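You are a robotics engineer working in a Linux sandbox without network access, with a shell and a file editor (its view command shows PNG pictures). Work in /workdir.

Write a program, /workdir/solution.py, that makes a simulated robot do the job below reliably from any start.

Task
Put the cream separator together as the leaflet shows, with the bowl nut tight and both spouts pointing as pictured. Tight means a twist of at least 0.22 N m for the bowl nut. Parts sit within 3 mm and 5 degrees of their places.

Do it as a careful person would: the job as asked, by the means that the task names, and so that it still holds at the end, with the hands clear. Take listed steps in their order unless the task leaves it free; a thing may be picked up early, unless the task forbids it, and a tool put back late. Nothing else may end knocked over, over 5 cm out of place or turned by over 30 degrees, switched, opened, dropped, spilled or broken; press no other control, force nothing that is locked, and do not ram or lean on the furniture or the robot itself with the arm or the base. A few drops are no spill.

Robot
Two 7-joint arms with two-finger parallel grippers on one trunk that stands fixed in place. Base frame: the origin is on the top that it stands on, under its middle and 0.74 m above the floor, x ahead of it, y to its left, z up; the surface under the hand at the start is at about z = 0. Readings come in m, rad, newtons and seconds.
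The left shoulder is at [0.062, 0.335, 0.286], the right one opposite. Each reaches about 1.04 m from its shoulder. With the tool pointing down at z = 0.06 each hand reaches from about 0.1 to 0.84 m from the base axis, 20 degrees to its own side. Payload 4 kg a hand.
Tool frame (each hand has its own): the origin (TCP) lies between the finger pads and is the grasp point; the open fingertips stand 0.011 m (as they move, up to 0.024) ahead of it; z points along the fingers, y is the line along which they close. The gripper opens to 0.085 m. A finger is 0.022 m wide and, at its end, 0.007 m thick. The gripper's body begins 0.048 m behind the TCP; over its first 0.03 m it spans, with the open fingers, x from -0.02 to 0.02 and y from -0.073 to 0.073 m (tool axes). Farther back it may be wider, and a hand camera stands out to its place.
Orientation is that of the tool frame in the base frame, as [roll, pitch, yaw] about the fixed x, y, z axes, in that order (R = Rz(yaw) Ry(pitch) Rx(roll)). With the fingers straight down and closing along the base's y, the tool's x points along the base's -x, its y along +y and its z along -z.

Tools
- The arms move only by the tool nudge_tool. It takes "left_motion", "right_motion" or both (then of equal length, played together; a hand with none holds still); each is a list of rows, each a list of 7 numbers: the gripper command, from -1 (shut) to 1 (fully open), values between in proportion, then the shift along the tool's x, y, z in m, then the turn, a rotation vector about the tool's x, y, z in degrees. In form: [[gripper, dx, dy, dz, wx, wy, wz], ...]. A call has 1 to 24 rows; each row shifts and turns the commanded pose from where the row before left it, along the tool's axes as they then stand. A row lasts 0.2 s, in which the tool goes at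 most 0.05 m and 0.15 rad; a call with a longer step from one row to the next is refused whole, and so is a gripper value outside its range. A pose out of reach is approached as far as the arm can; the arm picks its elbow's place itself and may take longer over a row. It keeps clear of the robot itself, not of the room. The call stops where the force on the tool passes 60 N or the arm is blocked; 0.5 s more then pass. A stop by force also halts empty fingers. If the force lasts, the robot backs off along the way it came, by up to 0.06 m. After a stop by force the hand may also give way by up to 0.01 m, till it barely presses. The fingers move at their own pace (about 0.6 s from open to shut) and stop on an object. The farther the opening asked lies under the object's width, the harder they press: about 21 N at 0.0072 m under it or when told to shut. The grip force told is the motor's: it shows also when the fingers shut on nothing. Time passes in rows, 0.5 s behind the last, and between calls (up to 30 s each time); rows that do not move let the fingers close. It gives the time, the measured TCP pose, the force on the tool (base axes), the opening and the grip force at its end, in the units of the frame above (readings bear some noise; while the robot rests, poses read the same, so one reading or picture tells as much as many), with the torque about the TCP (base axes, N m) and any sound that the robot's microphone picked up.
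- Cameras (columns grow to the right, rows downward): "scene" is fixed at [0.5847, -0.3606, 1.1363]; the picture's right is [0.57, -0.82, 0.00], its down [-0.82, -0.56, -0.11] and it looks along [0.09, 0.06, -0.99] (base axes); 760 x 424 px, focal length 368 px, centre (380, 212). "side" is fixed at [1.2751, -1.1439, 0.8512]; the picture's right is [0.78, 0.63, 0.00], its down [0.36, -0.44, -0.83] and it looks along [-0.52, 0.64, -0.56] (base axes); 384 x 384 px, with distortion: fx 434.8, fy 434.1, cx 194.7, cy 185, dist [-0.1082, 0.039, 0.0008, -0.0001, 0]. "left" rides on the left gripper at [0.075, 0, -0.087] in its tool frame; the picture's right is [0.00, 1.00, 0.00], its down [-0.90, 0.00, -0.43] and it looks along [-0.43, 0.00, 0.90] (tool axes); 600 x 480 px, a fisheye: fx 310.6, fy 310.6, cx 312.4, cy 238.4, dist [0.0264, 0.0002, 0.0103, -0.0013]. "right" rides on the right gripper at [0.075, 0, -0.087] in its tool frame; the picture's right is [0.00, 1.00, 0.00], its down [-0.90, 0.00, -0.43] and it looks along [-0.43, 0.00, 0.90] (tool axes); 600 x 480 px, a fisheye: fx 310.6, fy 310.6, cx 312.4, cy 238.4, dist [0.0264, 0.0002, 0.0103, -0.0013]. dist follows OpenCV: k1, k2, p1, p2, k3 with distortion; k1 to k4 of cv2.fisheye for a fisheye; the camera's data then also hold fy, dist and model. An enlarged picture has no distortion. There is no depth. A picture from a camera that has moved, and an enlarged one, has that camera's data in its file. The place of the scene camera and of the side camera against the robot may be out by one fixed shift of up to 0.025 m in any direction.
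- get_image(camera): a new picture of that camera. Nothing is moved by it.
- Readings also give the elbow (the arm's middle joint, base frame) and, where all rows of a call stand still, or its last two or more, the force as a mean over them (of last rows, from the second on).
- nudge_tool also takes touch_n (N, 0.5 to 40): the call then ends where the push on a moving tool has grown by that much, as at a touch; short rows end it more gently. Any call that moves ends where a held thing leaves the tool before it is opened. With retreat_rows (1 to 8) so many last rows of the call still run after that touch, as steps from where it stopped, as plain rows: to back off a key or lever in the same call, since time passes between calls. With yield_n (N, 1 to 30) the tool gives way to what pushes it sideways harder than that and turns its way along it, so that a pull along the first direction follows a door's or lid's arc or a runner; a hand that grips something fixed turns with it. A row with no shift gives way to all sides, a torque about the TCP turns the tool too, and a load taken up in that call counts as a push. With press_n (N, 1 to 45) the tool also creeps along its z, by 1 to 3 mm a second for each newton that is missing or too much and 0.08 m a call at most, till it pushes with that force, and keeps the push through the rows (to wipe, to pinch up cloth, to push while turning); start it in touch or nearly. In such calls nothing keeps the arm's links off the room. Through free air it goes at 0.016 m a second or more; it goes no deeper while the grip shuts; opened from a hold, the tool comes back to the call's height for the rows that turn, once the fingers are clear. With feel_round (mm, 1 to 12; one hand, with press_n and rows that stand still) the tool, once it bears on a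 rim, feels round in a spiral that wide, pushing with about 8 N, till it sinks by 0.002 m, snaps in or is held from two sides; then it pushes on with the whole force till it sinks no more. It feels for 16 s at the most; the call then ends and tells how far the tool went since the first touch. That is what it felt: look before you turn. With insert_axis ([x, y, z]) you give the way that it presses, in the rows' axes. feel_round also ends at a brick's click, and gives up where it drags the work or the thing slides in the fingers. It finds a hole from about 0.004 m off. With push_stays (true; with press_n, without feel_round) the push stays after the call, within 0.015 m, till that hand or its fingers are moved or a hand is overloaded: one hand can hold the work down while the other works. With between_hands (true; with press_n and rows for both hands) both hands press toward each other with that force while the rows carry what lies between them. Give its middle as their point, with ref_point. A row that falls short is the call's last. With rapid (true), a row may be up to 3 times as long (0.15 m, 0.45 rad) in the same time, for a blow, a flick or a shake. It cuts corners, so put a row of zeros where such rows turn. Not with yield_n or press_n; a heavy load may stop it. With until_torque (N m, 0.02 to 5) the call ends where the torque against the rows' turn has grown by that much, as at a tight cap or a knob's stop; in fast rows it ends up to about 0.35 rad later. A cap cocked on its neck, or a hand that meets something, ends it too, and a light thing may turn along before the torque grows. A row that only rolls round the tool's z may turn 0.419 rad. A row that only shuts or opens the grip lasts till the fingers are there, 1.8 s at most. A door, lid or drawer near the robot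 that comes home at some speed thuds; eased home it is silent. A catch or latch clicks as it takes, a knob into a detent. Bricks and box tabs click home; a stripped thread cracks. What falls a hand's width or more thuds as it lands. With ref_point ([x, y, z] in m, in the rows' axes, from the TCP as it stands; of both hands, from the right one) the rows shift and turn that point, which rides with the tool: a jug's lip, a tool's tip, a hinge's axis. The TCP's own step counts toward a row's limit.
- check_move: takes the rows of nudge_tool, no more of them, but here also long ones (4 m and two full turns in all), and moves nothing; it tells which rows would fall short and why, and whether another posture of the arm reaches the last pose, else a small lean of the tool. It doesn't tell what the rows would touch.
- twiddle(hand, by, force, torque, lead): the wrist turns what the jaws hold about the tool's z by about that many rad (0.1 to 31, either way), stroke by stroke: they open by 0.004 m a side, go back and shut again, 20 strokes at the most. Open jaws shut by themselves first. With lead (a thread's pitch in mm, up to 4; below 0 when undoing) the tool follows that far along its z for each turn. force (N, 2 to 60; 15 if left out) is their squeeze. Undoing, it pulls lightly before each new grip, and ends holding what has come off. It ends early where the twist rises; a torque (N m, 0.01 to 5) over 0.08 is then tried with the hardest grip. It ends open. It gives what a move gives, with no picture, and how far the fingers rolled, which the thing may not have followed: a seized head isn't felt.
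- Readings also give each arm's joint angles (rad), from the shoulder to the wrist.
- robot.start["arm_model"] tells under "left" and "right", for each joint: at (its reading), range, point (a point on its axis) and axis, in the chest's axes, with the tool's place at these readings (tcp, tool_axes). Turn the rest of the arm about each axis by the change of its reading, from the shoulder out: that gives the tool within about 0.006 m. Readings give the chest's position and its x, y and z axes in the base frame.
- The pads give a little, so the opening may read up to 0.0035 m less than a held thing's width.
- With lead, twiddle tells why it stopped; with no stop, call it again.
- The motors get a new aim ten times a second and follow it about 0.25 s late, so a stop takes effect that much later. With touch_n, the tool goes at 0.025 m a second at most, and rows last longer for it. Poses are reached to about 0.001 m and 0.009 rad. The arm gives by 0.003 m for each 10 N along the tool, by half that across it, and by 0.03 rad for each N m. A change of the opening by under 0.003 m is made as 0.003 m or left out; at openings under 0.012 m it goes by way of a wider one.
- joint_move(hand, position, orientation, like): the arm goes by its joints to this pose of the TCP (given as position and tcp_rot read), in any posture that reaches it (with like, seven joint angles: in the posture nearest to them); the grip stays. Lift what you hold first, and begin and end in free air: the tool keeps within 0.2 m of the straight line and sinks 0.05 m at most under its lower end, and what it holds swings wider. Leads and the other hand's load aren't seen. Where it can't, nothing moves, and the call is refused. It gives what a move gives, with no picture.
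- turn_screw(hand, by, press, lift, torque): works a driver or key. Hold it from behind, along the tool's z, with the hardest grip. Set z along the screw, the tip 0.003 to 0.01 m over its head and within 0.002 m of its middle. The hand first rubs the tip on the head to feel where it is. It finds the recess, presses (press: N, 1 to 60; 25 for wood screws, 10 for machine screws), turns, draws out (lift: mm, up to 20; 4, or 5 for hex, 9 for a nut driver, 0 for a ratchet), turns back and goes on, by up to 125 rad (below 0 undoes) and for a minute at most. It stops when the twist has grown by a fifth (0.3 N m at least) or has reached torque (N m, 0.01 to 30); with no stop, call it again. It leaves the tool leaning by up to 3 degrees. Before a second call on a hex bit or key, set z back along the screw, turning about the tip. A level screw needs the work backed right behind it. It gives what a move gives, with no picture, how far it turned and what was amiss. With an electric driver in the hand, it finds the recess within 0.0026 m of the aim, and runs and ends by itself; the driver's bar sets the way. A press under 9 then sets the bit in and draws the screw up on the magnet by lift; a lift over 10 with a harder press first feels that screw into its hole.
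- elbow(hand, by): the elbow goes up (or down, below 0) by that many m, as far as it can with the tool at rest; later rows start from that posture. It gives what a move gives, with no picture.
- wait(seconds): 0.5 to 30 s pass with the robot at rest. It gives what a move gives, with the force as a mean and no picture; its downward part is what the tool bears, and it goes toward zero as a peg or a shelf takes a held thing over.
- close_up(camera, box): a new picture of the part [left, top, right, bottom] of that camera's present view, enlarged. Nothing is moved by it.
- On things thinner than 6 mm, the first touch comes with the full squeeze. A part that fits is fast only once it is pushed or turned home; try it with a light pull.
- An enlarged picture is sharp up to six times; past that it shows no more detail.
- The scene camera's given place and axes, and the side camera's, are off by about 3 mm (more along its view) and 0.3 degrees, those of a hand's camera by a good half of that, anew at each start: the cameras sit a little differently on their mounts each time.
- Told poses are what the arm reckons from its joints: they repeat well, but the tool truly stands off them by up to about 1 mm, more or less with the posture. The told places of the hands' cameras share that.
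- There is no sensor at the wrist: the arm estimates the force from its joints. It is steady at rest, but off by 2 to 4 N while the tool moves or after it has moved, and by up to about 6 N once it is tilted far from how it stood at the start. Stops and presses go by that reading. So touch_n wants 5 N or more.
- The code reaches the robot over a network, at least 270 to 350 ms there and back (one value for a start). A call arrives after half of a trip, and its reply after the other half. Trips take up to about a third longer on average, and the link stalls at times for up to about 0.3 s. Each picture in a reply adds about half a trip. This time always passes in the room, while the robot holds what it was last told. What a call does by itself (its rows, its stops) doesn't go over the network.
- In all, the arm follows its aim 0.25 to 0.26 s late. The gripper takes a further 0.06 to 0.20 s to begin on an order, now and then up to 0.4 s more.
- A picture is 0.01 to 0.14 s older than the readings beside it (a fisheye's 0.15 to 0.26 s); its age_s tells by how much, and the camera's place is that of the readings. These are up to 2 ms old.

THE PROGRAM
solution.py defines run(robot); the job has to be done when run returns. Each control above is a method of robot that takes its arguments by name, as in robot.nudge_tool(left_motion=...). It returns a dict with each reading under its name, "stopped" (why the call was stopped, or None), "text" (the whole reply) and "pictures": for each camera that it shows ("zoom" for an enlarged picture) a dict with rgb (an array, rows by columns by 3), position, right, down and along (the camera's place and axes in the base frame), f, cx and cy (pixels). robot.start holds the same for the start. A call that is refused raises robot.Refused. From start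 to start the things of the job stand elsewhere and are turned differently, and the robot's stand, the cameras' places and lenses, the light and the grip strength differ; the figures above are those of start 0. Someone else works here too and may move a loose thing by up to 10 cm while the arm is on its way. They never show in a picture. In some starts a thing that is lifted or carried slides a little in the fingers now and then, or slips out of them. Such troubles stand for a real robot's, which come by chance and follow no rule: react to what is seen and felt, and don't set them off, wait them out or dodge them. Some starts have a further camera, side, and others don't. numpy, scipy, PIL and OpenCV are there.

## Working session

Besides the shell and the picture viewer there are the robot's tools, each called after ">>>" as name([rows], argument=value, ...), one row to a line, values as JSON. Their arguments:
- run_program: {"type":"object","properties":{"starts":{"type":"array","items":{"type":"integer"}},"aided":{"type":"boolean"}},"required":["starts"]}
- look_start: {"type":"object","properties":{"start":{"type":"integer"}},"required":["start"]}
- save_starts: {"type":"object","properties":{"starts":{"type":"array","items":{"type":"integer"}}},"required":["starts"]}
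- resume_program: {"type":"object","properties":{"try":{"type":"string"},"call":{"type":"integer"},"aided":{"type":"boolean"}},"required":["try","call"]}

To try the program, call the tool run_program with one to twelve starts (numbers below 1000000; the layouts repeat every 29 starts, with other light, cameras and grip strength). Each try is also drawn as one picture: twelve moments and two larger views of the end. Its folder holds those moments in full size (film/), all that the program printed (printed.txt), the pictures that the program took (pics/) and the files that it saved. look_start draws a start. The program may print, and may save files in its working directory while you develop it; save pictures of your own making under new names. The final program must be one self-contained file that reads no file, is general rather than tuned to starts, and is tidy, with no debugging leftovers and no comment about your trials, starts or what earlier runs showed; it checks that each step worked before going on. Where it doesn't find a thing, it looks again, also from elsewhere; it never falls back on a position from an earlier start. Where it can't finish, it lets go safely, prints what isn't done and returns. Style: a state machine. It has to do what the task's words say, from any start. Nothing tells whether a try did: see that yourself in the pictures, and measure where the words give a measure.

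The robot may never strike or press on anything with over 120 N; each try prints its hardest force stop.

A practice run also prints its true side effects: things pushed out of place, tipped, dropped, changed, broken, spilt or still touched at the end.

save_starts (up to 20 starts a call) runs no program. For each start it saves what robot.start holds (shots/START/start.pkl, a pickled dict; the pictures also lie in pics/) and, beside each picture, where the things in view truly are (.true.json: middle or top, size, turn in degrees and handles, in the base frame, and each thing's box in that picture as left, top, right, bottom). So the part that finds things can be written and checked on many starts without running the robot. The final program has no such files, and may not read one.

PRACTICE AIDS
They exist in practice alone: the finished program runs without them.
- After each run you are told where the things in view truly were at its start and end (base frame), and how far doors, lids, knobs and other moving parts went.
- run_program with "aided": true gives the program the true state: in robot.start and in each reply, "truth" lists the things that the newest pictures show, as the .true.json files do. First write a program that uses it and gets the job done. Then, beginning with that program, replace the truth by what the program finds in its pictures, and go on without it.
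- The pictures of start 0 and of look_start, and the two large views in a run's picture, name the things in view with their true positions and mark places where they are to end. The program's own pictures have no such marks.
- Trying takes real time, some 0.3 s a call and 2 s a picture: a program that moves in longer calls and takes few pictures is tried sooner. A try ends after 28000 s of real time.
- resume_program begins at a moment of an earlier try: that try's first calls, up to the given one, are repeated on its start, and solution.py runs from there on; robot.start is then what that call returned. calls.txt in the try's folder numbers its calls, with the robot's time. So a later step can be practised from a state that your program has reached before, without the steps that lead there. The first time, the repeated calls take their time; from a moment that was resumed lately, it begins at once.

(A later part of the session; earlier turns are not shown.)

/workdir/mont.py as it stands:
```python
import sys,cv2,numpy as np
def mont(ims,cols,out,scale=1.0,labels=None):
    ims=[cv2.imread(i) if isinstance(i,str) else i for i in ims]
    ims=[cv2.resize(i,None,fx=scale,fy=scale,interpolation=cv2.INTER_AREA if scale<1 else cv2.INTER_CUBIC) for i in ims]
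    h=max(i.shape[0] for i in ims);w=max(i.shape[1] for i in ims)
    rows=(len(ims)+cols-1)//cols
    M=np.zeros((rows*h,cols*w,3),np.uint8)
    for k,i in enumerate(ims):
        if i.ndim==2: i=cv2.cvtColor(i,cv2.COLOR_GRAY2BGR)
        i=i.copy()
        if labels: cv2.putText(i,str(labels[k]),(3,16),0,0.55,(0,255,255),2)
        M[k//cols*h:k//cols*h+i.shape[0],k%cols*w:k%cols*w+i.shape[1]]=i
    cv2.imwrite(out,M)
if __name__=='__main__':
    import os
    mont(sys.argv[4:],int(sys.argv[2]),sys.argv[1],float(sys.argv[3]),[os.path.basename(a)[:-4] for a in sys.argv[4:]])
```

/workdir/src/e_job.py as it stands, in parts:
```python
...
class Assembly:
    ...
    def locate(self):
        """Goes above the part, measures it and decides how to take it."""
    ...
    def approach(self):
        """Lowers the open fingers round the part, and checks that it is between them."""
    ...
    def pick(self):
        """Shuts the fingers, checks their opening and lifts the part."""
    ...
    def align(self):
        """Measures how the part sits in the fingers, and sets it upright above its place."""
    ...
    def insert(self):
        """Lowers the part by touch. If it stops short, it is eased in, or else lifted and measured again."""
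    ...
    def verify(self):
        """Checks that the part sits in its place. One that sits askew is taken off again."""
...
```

View /workdir/v/a.png

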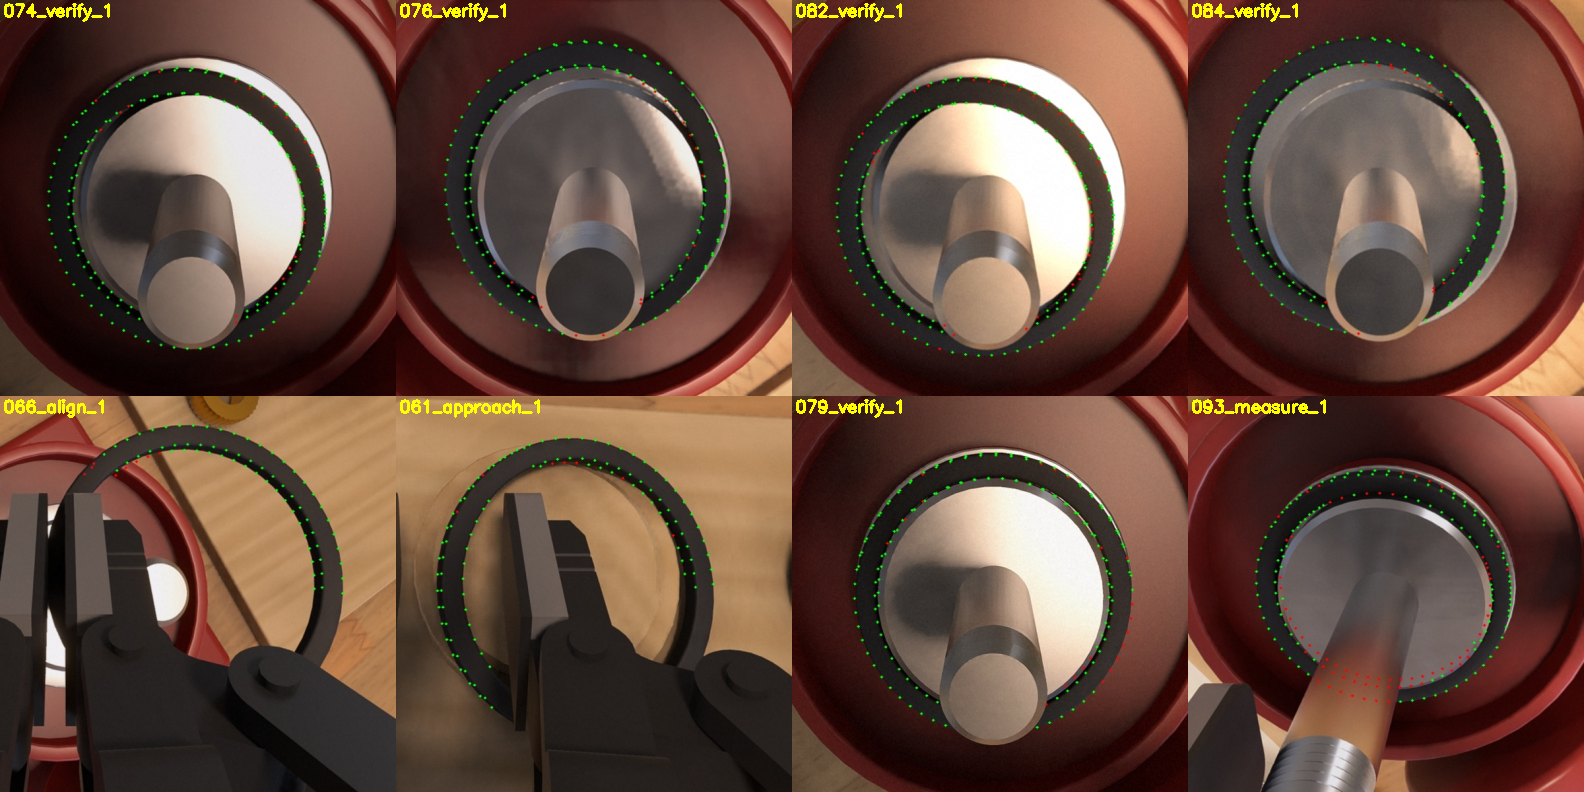

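```bash
cd /workdir; for s in 34 38; do echo == $s; sed -n '/choose(11)/,$p' runs/028_start$s/log.txt | cut -c1-330 | head -32; done; echo; for s in 29 31 33; do echo == $s;  sed -n '/choose(11)/,/choose(12)/p' runs/028_start$s/log.txt | grep -E "align NUT|insert|twiddle |verify|touch|press" | grep -v STOP | cut -c1-330; done
```

```text
== 34
[253] choose(11) -> LOCATE t=532
[255]   fit measure NUT d [-0.7 -1.5  0.1] at [ 580.9 -334.5    9.9] tilt 0.4 0.84
[255]   fit measure NUT d [-0.  -0.  -0.1] at [ 580.8 -334.5    9.9] tilt 0.2 0.82
[255] locate(11) -> APPROACH t=536 right 180 0 180.00
[259]   fit approach NUT d [ 0.1 -0.1 -0.2] at [ 580.9 -334.6    9.8] tilt 0.4 0.87
[259] approach(11) -> PICK t=541
[261] pick(11) -> CARRY t=544 w 34.1
[263]   fit measure_guide STAND d [0.3 0.2 0.3] at [ 535.5 -190.6    0.3] tilt 0.4 0.59
[263] carry(11) -> ALIGN t=549
[264]   fit align NUT d [ 0.  -0.5 -0.1] at [ 535.5 -191.   185.2] tilt 0.1 0.77
[265] align(11) -> INSERT t=551
[268]   touch [ 535.6 -190.   182.8] [-0.6  0.8  1. ]
[268] insert(11) -> TIGHTEN t=557 [ 0.5  0.2 12.5] w 34.1
[269]   twiddle fingers rolled: 15.882 | strokes: 6 [ 535.7 -190.1  178.4]
[270]   twiddle fingers rolled: 12.566 | strokes: 5 [ 535.4 -189.9  175.9]
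[271]   STOP twiddle the twist at the wrist rose to the torque asked for
[271]   twiddle fingers rolled: 9.652 | strokes: 6 | stopped: the twist at the wrist rose to the torque asked for [ 535.3 -190.4  174.3]
[272]   STOP twiddle the twist at the wrist rose to the torque asked for
[272]   twiddle fingers rolled: 0.14 | strokes: 2 | stopped: the twist at the wrist rose to the torque asked for [ 534.9 -189.8  174.2]
[273]   STOP twiddle the twist at the wrist rose to the torque asked for
[273]   twiddle fingers rolled: 0.14 | strokes: 2 | stopped: the twist at the wrist rose to the torque asked for [ 534.9 -189.9  174.1]
[274]   STOP twiddle the twist at the wrist rose to the torque asked for
[274]   twiddle fingers rolled: 0.192 | strokes: 2 | stopped: the twist at the wrist rose to the torque asked for [ 535.  -189.6  173.9]
[276] tighten(11) -> GIVE_UP t=786
[276] give_up(11) -> FINISH t=786
[277] finish(11) -> END t=789
== 38
[243] choose(11) -> LOCATE t=517
[245]   fit measure NUT d [-0.7  0.3 -0.1] at [ 596.8 -337.6   10.3] tilt 0.5 0.88
[245]   fit measure NUT d [-0.2  0.   0.1] at [ 596.7 -337.6   10.1] tilt 0.2 0.88
[245] locate(11) -> APPROACH t=521 right 180 0 180.00
[248]   fit approach NUT d [ 0.  -0.   0.1] at [ 596.7 -337.6   10.1] tilt 0.4 0.87
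[248] approach(11) -> PICK t=525
[250] pick(11) -> CARRY t=530 w 33.9
[252]   fit measure_guide STAND d [-0.1 -0.1 -0.3] at [ 542.6 -191.     0.3] tilt 0.1 0.64
[252] carry(11) -> ALIGN t=534
[253]   fit align NUT d [-0.1 -0.3 -0.3] at [ 542.3 -191.3  187. ] tilt 0.3 0.83
[254] align(11) -> INSERT t=536
[257]   touch [ 543.  -190.8  182.1] [-0.6 -1.4 -1. ]
[257] insert(11) -> TIGHTEN t=542 [-0.2  0.1 12.3] w 33.9
[258]   twiddle fingers rolled: 15.882 | strokes: 6 [ 543.1 -190.1  178.2]
[259]   twiddle fingers rolled: 12.566 | strokes: 5 [ 543.3 -190.4  175.7]
[260]   STOP twiddle the twist at the wrist rose to the torque asked for
[260]   twiddle fingers rolled: 9.564 | strokes: 6 | stopped: the twist at the wrist rose to the torque asked for [ 543.3 -191.1  174.1]
[261]   STOP twiddle the twist at the wrist rose to the torque asked for
[261]   twiddle fingers rolled: 0.035 | strokes: 2 | stopped: the twist at the wrist rose to the torque asked for [ 543.3 -191.1  174. ]
[262]   STOP twiddle the twist at the wrist rose to the torque asked for
[262]   twiddle fingers rolled: 0.035 | strokes: 2 | stopped: the twist at the wrist rose to the torque asked for [ 543.3 -190.7  174. ]
[263]   STOP twiddle the twist at the wrist rose to the torque asked for
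[263]   twiddle fingers rolled: 0.14 | strokes: 2 | stopped: the twist at the wrist rose to the torque asked for [ 543.6 -191.2  174.1]
[265] tighten(11) -> GIVE_UP t=770
[265] give_up(11) -> FINISH t=770
[266] finish(11) -> END t=773

== 29
[264]   fit align NUT d [ 0.1 -0.5  0.3] at [ 548.3 -191.1  185.7] tilt 0.1 0.81
[269]   touch [ 548.6 -190.3  183. ] [1.4 0.6 0.4]
[269] insert(11) -> TIGHTEN t=585 [ 0.1 -0.1 12.6] w 33.8
[270]   twiddle fingers rolled: 15.882 | strokes: 6 [ 548.6 -190.2  178.3]
[271]   twiddle fingers rolled: 12.566 | strokes: 5 [ 548.4 -190.1  174.4]
[272]   twiddle fingers rolled: 10.001 | strokes: 6 | stopped: the twist at the wrist rose to the torque asked for [ 549.5 -189.9  172.1]
[276]   fit verify NUT d [ 0.3 -0.1  0.5] at [ 549.2 -190.8  144.5] tilt 0.1 0.80
[276] verify(11) -> CHOOSE t=780
== 31
[255]   fit align NUT d [-0.  -0.9 -0.6] at [ 541.5 -191.5  186.6] tilt 0.1 0.83
[261]   touch [ 542.8 -189.9  182.2] [ 1.7 -1.3  2. ]
[261] insert(11) -> TIGHTEN t=572 [ 0.   0.3 11.7] w 34.0
[262]   twiddle fingers rolled: 15.882 | strokes: 6 [ 542.3 -190.   178.1]
[263]   twiddle fingers rolled: 12.566 | strokes: 5 [ 543.  -189.1  174.3]
[264]   twiddle fingers rolled: 9.756 | strokes: 6 | stopped: the twist at the wrist rose to the torque asked for [ 542.  -189.2  171.9]
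[268]   fit verify NUT d [0.5 0.2 0.5] at [ 542.7 -190.8  144.5] tilt 0.2 0.77
[268] verify(11) -> CHOOSE t=765
== 33
[262]   fit align NUT d [-0.1 -0.1  0.1] at [ 543.2 -186.4  185.8] tilt 0.3 0.86
[265]   touch [ 543.4 -186.3  182.3] [-1.3 -1.6  0.8]
[265] insert(11) -> TIGHTEN t=600 [ 0.2 -0.3 12.2] w 34.0
[266]   twiddle fingers rolled: 15.882 | strokes: 6 [ 542.8 -187.   177.4]
[267]   twiddle fingers rolled: 12.566 | strokes: 5 [ 542.9 -187.   174. ]
[268]   twiddle fingers rolled: 9.844 | strokes: 6 | stopped: the twist at the wrist rose to the torque asked for [ 542.4 -186.9  171.5]
[272]   fit verify NUT d [-0.4 -0.7  1.2] at [ 543.  -187.   145.2] tilt 1.2 0.79
[272] verify(11) -> CHOOSE t=794
```

```bash
cd /workdir; sed -n '/choose(8)/,$p' runs/028_start37/log.txt | cut -c1-170 | head -48
```

```text
[230] choose(8) -> LOCATE t=496
[231]   STOP nudge_tool stopped in row 14 (right hand): the arm was blocked (upper arm on something outside); the commanded pose is now the measured one
[231]   TEXT nudge_tool reach, approached as far as the arm can: row 14 (row 14: joint 7 at its end (1 is at the shoulder); short by 0.029 m and 0.0 rad) right joints all
[231] locate(8) INTERRUPTED stopped in row 14 (right hand): the arm was blocked (upper arm on something outside); the commanded pose is now the meas [ 653.  -618.4  109.5
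[232]   TEXT nudge_tool f reach, approached as far as the arm can: row 1 (row 1: joint 7 at its end (1 is at the shoulder); short by 0.009 m and 0.0 rad) right joints all
[232] recover(8) -> CHOOSE t=502
[232] choose(8) -> LOCATE t=502
[233]   STOP nudge_tool stopped in row 3 (right hand): the arm was blocked (upper arm on something outside); the commanded pose is now the measured one
[233] locate(8) INTERRUPTED stopped in row 3 (right hand): the arm was blocked (upper arm on something outside); the commanded pose is now the measu [ 658.2 -631.5  113.6
[234] recover(8) -> CHOOSE t=506
[234] choose(8) -> LOCATE t=506
[235]   TEXT nudge_tool f reach, approached as far as the arm can: row 2 (row 2: joint 7 at its end (1 is at the shoulder); short by 0.008 m and 0.122 rad) right joints a
[235] locate(8) INTERRUPTED out of reach [ 658.5 -635.8  131.5] w 85.2 [-0.8  1.4 -1.7  0.8 -1.6 -1.8  3.1]
[236]   TEXT nudge_tool f reach, approached as far as the arm can: row 2 (row 2: joint 7 at its end (1 is at the shoulder); short by 0.011 m and 0.0 rad) right joints all
[237]   TEXT nudge_tool f reach, approached as far as the arm can: row 1 (row 1: joint 7 at its end (1 is at the shoulder); short by 0.024 m and 0.017 rad) right joints a
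[237] recover(8) INTERRUPTED out of reach [ 655.1 -636.8  145. ] w 85.2 [-0.8  1.4 -1.7  0.7 -1.6 -1.8  3.1]
[238]   TEXT nudge_tool f reach, approached as far as the arm can: row 2 (row 2: joint 7 at its end (1 is at the shoulder); short by 0.011 m and 0.0 rad) right joints all
[238] recover(8) -> CHOOSE t=511
[238] choose(8) -> LOCATE t=511
[239]   STOP nudge_tool stopped in row 8 (right hand): the arm was blocked (upper arm on something outside); the commanded pose is now the measured one
[239] locate(8) INTERRUPTED stopped in row 8 (right hand): the arm was blocked (upper arm on something outside); the commanded pose is now the measu [ 666.1 -643.2  136.6
[240] recover(8) -> CHOOSE t=515
[240] choose(8) -> LOCATE t=515
[241]   TEXT nudge_tool f reach, approached as far as the arm can: row 6 (row 6: joint 7 at its end (1 is at the shoulder); short by 0.003 m and 0.07 rad) right joints al
[241] locate(8) INTERRUPTED out of reach [ 664.7 -646.2  135.8] w 85.2 [-0.8  1.4 -1.7  0.7 -1.5 -1.8  3.1]
[242]   TEXT nudge_tool f reach, approached as far as the arm can: row 2 (row 2: joint 7 at its end (1 is at the shoulder); short by 0.011 m and 0.017 rad) right joints a
[243]   TEXT nudge_tool f reach, approached as far as the arm can: row 1 (row 1: joint 7 at its end (1 is at the shoulder); short by 0.024 m and 0.017 rad) right joints a
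[243] recover(8) INTERRUPTED out of reach [ 661.9 -644.2  148.6] w 85.2 [-0.8  1.4 -1.7  0.7 -1.6 -1.8  3.1]
[244]   TEXT nudge_tool f reach, approached as far as the arm can: row 2 (row 2: joint 7 at its end (1 is at the shoulder); short by 0.011 m and 0.0 rad) right joints all
[244] recover(8) -> CHOOSE t=521
[244] choose(8) -> LOCATE t=521
[245]   STOP nudge_tool stopped in row 11 (right hand): the arm was blocked (upper arm on something outside); the commanded pose is now the measured one
[245] locate(8) INTERRUPTED stopped in row 11 (right hand): the arm was blocked (upper arm on something outside); the commanded pose is now the meas [ 671.3 -637.5  130.9
[246] recover(8) -> CHOOSE t=526
[246] choose(8) -> LOCATE t=526
[247]   STOP nudge_tool stopped in row 8 (right hand): the arm was blocked (upper arm on something outside); the commanded pose is now the measured one
[247] locate(8) INTERRUPTED stopped in row 8 (right hand): the arm was blocked (upper arm on something outside); the commanded pose is now the measu [ 671.2 -640.9  117.7
[249]   TEXT nudge_tool f reach, approached as far as the arm can: row 5 (row 5: joint 4 at its end (1 is at the shoulder); short by 0.035 m and 0.0 rad) right joints all
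[249] recover(8) INTERRUPTED out of reach [ 670.4 -640.7  274.8] w 85.2 [-0.5  1.2 -1.5  0.1 -1.6 -1.9  1.5]
[249] give_up(8) -> FINISH t=533
[250] finish(8) -> END t=538
```

```bash
cd /workdir; cat > ev.sh <<'E'
#!/bin/bash
# events of a batch: ev.sh 028 [starts]
b=$1; shift; for d in $( [ $# -gt 0 ] && for s in "$@"; do echo runs/${b}_start$s; done || ls -d runs/${b}_start*); do echo "== $d $(tail -1 $d/printed.txt | cut -c1-50)"; grep -E "experiment|press \{|INTERR|STOP nudge|STOP joint|STOP elbow|REFUSED|TEXT|-> SEARCH|search\(|approach.*-> LOCATE|pick.*-> LOCATE|verify.*-> (LOCATE|SEARCH|NUDGE)|insert.*-> (CARRY|SET)|align.*-> SET|locate.*-> LOCATE|GIVE_UP" $d/log.txt | cut -c1-${W:-150}; done
E
chmod +x ev.sh; ./ev.sh 028 29 31 33 34 38; for s in 30 32 35 36 39 40 37; do echo == $s; awk '/verify\(1\)/{exit} 1' runs/028_start$s/log.txt | grep -E "INTERR|STOP|SEARCH|press" | cut -c1-150; done
```

```text
== runs/028_start29 The separator is assembled.
[115]   press {'press_n': 10, 'feel_round': 3} [ 548.1 -192.6  115.2] [-3.117, -0.004, 0.026] [3.5, 3.8, 7.3] right joints allow a turn about the tool
== runs/028_start31 The separator is assembled.
[56]   STOP nudge_tool stopped in row 2 (right hand): the held thing left the tool; the commanded pose is now the measured one
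[332] locate(14) -> SEARCH t=890 right 135 1 135.00
[336] search(14) -> CHOOSE t=899 TANK 455,157,7 CHAMBER 445,-28,8 PLUG 509,-641,0 FLOAT 671,-401,9
== runs/028_start33 The separator is assembled.
[189]   press {'press_n': 10, 'feel_round': 3} [ 542.8 -185.6  125.3] [-3.14, -0.004, -0.023] [-1.9, -2.6, 6.8] right joints allow a turn about the to
== runs/028_start34 Not done: bowl nut, skim milk spout, cream spout, 
[276] tighten(11) -> GIVE_UP t=786
== runs/028_start38 Not done: bowl nut, skim milk spout, cream spout, 
[46]   STOP nudge_tool stopped in row 11 (right hand): the torque grew by the amount asked; the commanded pose is now the measured one
[46]   press {'press_n': 6, 'until_torque': 0.15} [ 543.  -190.5  135.7] [-3.14, -0.006, -0.359] [-0.5, 0.0, -3.4] right joints allow a turn about the
[58]   STOP nudge_tool stopped in row 2 (right hand): the held thing left the tool; the commanded pose is now the measured one
[265] tighten(11) -> GIVE_UP t=770
== 30
== 32
== 35
[32] locate(0) -> SEARCH t=110 right 180 0 180.00
== 36
== 39
== 40
== 37
```

```bash
cd /workdir; cat > st.py <<'E'
import sys,re,glob,numpy as np,collections
np.set_printoptions(precision=1,suppress=True,linewidth=200)
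D=collections.defaultdict(lambda:collections.defaultdict(list))
for f in sum([glob.glob(f'runs/{b}_start*/log.txt') for b in sys.argv[1:]],[]):
    last={}
    for l in open(f):
        m=re.match(r'\[\d+\]\s+fit (\w+) \w+ d \[(.*?)\] at \[(.*?)\] tilt (\S+) (\S+)',l)
        if m:
            v=[*map(float,m[2].split()),float(m[4]),float(m[5])]
            if m[1] not in last or m[1]=='measure': last[m[1]]=v
            continue
        m=re.match(r'\[\d+\] (\w+)\((\d+)\) -> (\w+) t=\d+ ?(\[(.*?)\])?',l)
        if m:
            for k,v in last.items(): D[int(m[2])][k].append(v)
            last={}
            if m[1]=='insert' and m[5]: D[int(m[2])]['insert'].append([*map(float,m[5].split()),0,0])
for i in sorted(D):
    out=[]
    for k in ('approach','measure_guide','align','insert','verify'):
        a=np.array(D[i][k])
        if not len(a): continue
        s='%s xy%.1f z%.1f..%.1f'%(k[-5:],np.hypot(a[:,0],a[:,1]).max(),a[:,2].min(),a[:,2].max())
        if k!='insert': s+=' t%.1f s%.2f'%(a[:,3].max(),a[:,4].min())
        out.append(s)
    print(i,len(D[i]['verify']),' | '.join(out))
E
python3 st.py 028
```

```text
0 12 roach xy0.7 z-0.3..0.5 t0.5 s0.66 | guide xy0.9 z-0.5..0.6 t0.4 s0.59 | align xy1.3 z-0.1..0.7 t0.9 s0.76 | nsert xy0.8 z-0.3..0.4 | erify xy0.7 z-0.1..0.8 t0.3 s0.68
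1 12 roach xy1.6 z-1.3..0.5 t22.5 s0.66 | guide xy1.3 z-1.0..0.7 t0.5 s0.44 | align xy5.5 z-0.8..3.6 t16.8 s0.72 | nsert xy0.7 z9.4..11.0 | erify xy5.1 z-0.0..4.3 t10.7 s0.61
2 6 roach xy0.8 z-1.1..-0.5 t0.6 s0.92 | guide xy0.9 z-0.2..1.2 t0.4 s0.66 | align xy1.3 z-1.0..-0.1 t0.5 s0.94 | nsert xy1.2 z-0.3..0.5 | erify xy0.9 z-0.3..0.5 t0.3 s0.90
3 6 roach xy0.4 z0.3..0.8 t0.2 s0.88 | guide xy0.4 z-0.1..0.5 t0.4 s0.64 | align xy1.0 z0.1..1.3 t2.3 s0.91 | nsert xy2.1 z1.6..3.7 | erify xy1.7 z0.1..1.0 t0.5 s0.65
4 6 roach xy0.4 z0.4..0.9 t0.1 s0.93 | guide xy0.4 z-0.0..0.4 t0.4 s0.60 | align xy1.2 z0.4..1.0 t1.9 s0.91 | nsert xy1.1 z1.0..3.0 | erify xy1.0 z0.2..0.9 t0.5 s0.73
5 6 roach xy0.4 z0.2..0.8 t0.2 s0.93 | guide xy0.4 z-0.2..0.5 t0.4 s0.52 | align xy1.4 z0.5..1.0 t1.7 s0.90 | nsert xy0.9 z0.3..2.9 | erify xy1.0 z0.5..1.0 t0.5 s0.71
6 6 roach xy0.5 z0.0..0.6 t0.2 s0.88 | guide xy0.5 z-0.6..0.0 t0.5 s0.63 | align xy0.9 z0.3..1.2 t1.5 s0.90 | nsert xy0.9 z0.3..2.4 | erify xy1.0 z0.5..1.0 t0.4 s0.67
7 6 roach xy0.4 z0.2..0.8 t0.2 s0.91 | guide xy0.4 z-0.3..0.4 t0.5 s0.56 | align xy1.1 z0.0..0.8 t2.3 s0.91 | nsert xy1.0 z0.6..3.2 | erify xy1.0 z0.1..1.1 t0.4 s0.75
8 5 roach xy0.4 z0.4..1.0 t0.2 s0.93 | guide xy0.3 z-0.2..-0.0 t0.5 s0.62 | align xy0.9 z0.5..1.1 t2.2 s0.94 | nsert xy0.9 z0.5..2.5 | erify xy0.5 z0.2..0.8 t0.4 s0.70
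9 5 roach xy0.4 z0.2..0.5 t0.1 s0.89 | guide xy0.4 z0.0..0.6 t0.5 s0.61 | align xy1.1 z-0.1..0.2 t0.8 s0.88 | nsert xy0.9 z-0.8..-0.3 | erify xy0.6 z-0.4..0.3 t0.3 s0.82
10 5 roach xy0.4 z-0.7..-0.0 t0.2 s0.84 | guide xy0.8 z-0.6..0.1 t0.5 s0.62 | align xy1.0 z-0.5..-0.2 t0.4 s0.76 | nsert xy0.8 z-0.2..0.0 | erify xy0.7 z-0.1..0.4 t0.6 s0.81
11 3 roach xy0.2 z-0.3..0.1 t0.4 s0.87 | guide xy0.5 z-0.3..0.4 t0.5 s0.59 | align xy0.9 z-0.6..0.3 t0.3 s0.77 | nsert xy0.5 z11.7..12.6 | erify xy0.8 z0.5..1.2 t1.2 s0.77
12 3 roach xy0.8 z-0.3..0.2 t0.6 s0.58 | guide xy0.6 z0.7..1.0 t0.4 s0.55 | align xy2.6 z-0.6..0.9 t1.4 s0.57 | nsert xy0.6 z0.4..1.3 | erify xy0.4 z0.4..0.8 t0.6 s0.65
13 3 roach xy0.8 z-1.3..0.8 t0.3 s0.75 | guide xy0.5 z0.1..0.4 t0.2 s0.72 | align xy2.7 z-0.8..-0.2 t0.5 s0.68 | nsert xy0.8 z-1.1..-0.2 | erify xy1.3 z0.2..0.3 t0.6 s0.79
14 3 roach xy0.6 z-0.3..0.3 t0.6 s0.61 | guide xy0.6 z-0.3..0.5 t0.6 s0.78 | align xy2.4 z-2.9..-0.1 t1.0 s0.64 | nsert xy0.7 z-0.1..0.8 | erify xy0.9 z-0.1..0.5 t1.9 s0.60
15 3 roach xy0.4 z-0.6..-0.2 t0.7 s0.72 | guide xy0.9 z-0.5..-0.0 t0.2 s0.62 | align xy1.0 z-0.5..-0.3 t0.9 s0.54 | nsert xy0.9 z-0.1..0.1 | erify xy1.9 z-3.6..0.2 t1.6 s0.61
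16 3 roach xy0.7 z-1.6..-0.9 t0.2 s0.76 | guide xy0.8 z-0.1..0.3 t0.6 s0.71 | align xy3.3 z-2.1..-1.8 t0.8 s0.80 | nsert xy1.0 z-0.0..0.5 | erify xy1.7 z-0.2..0.3 t0.2 s0.93
17 3 roach xy1.0 z0.3..0.8 t0.9 s0.64 | guide xy0.4 z-0.1..0.3 t0.2 s0.94 | align xy2.0 z0.5..2.2 t2.9 s0.67 | nsert xy0.6 z0.3..1.6 | erify xy1.8 z0.0..0.9 t5.9 s0.75
```

```bash
cd /workdir; sed -n '/choose(14)/,/approach(14)/p' runs/028_start31/log.txt | cut -c1-150; grep -h "verify FLOAT" runs/028_start{29,31,33}/log.txt; python3 mont.py v/a.png 4 0.66 runs/028_start31/ov/332_measure_14.jpg runs/028_start31/ov/332_measure_14b.jpg runs/028_start29/ov/*verify_15.jpg runs/028_start31/ov/*verify_15.jpg runs/028_start33/ov/*verify_15.jpg runs/028_start31/ov/*align_15.jpg
```

```text
[330] choose(14) -> LOCATE t=884
[332]   fit measure CHAMBER d [-0.2 -1.8  0.8] at [445.7 -30.7   9.5] tilt 0.6 0.51
[332]   fit measure CHAMBER d [ 0.1 -2.7  1.8] at [446.  -31.5  10.5] tilt 1.0 0.52
[332]   fit measure CHAMBER d [0.  0.7 0. ] at [446.  -30.8  10. ] tilt 0.3 0.40
[332] locate(14) -> SEARCH t=890 right 135 1 135.00
[336] search(14) -> CHOOSE t=899 TANK 455,157,7 CHAMBER 445,-28,8 PLUG 509,-641,0 FLOAT 671,-401,9
[336] choose(14) -> LOCATE t=899
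[339]   fit measure CHAMBER d [ 0.4 -1.7  1.6] at [446.1 -30.5  10.3] tilt 0.5 0.82
[339]   fit measure CHAMBER d [-0.2 -0.1  0. ] at [445.9 -30.7  10. ] tilt 0.2 0.81
[339] locate(14) -> APPROACH t=912 right 180 -1 180.00
[342]   fit approach CHAMBER d [-0.2 -0.1 -0.3] at [445.7 -30.7   9.7] tilt 0.3 0.66
[342] approach(14) -> PICK t=917
[379]   fit verify FLOAT d [-0.4  0.2  0.2] at [ 547.8 -191.3  174.8] tilt 0.6 0.83
[376]   fit verify FLOAT d [-1.2  0.5 -2.9] at [ 540.5 -189.5  171.7] tilt 1.6 0.61
[371]   fit verify FLOAT d [-1.8 -0.5 -3.6] at [ 541.2 -185.7  171. ] tilt 1.2 0.66
```

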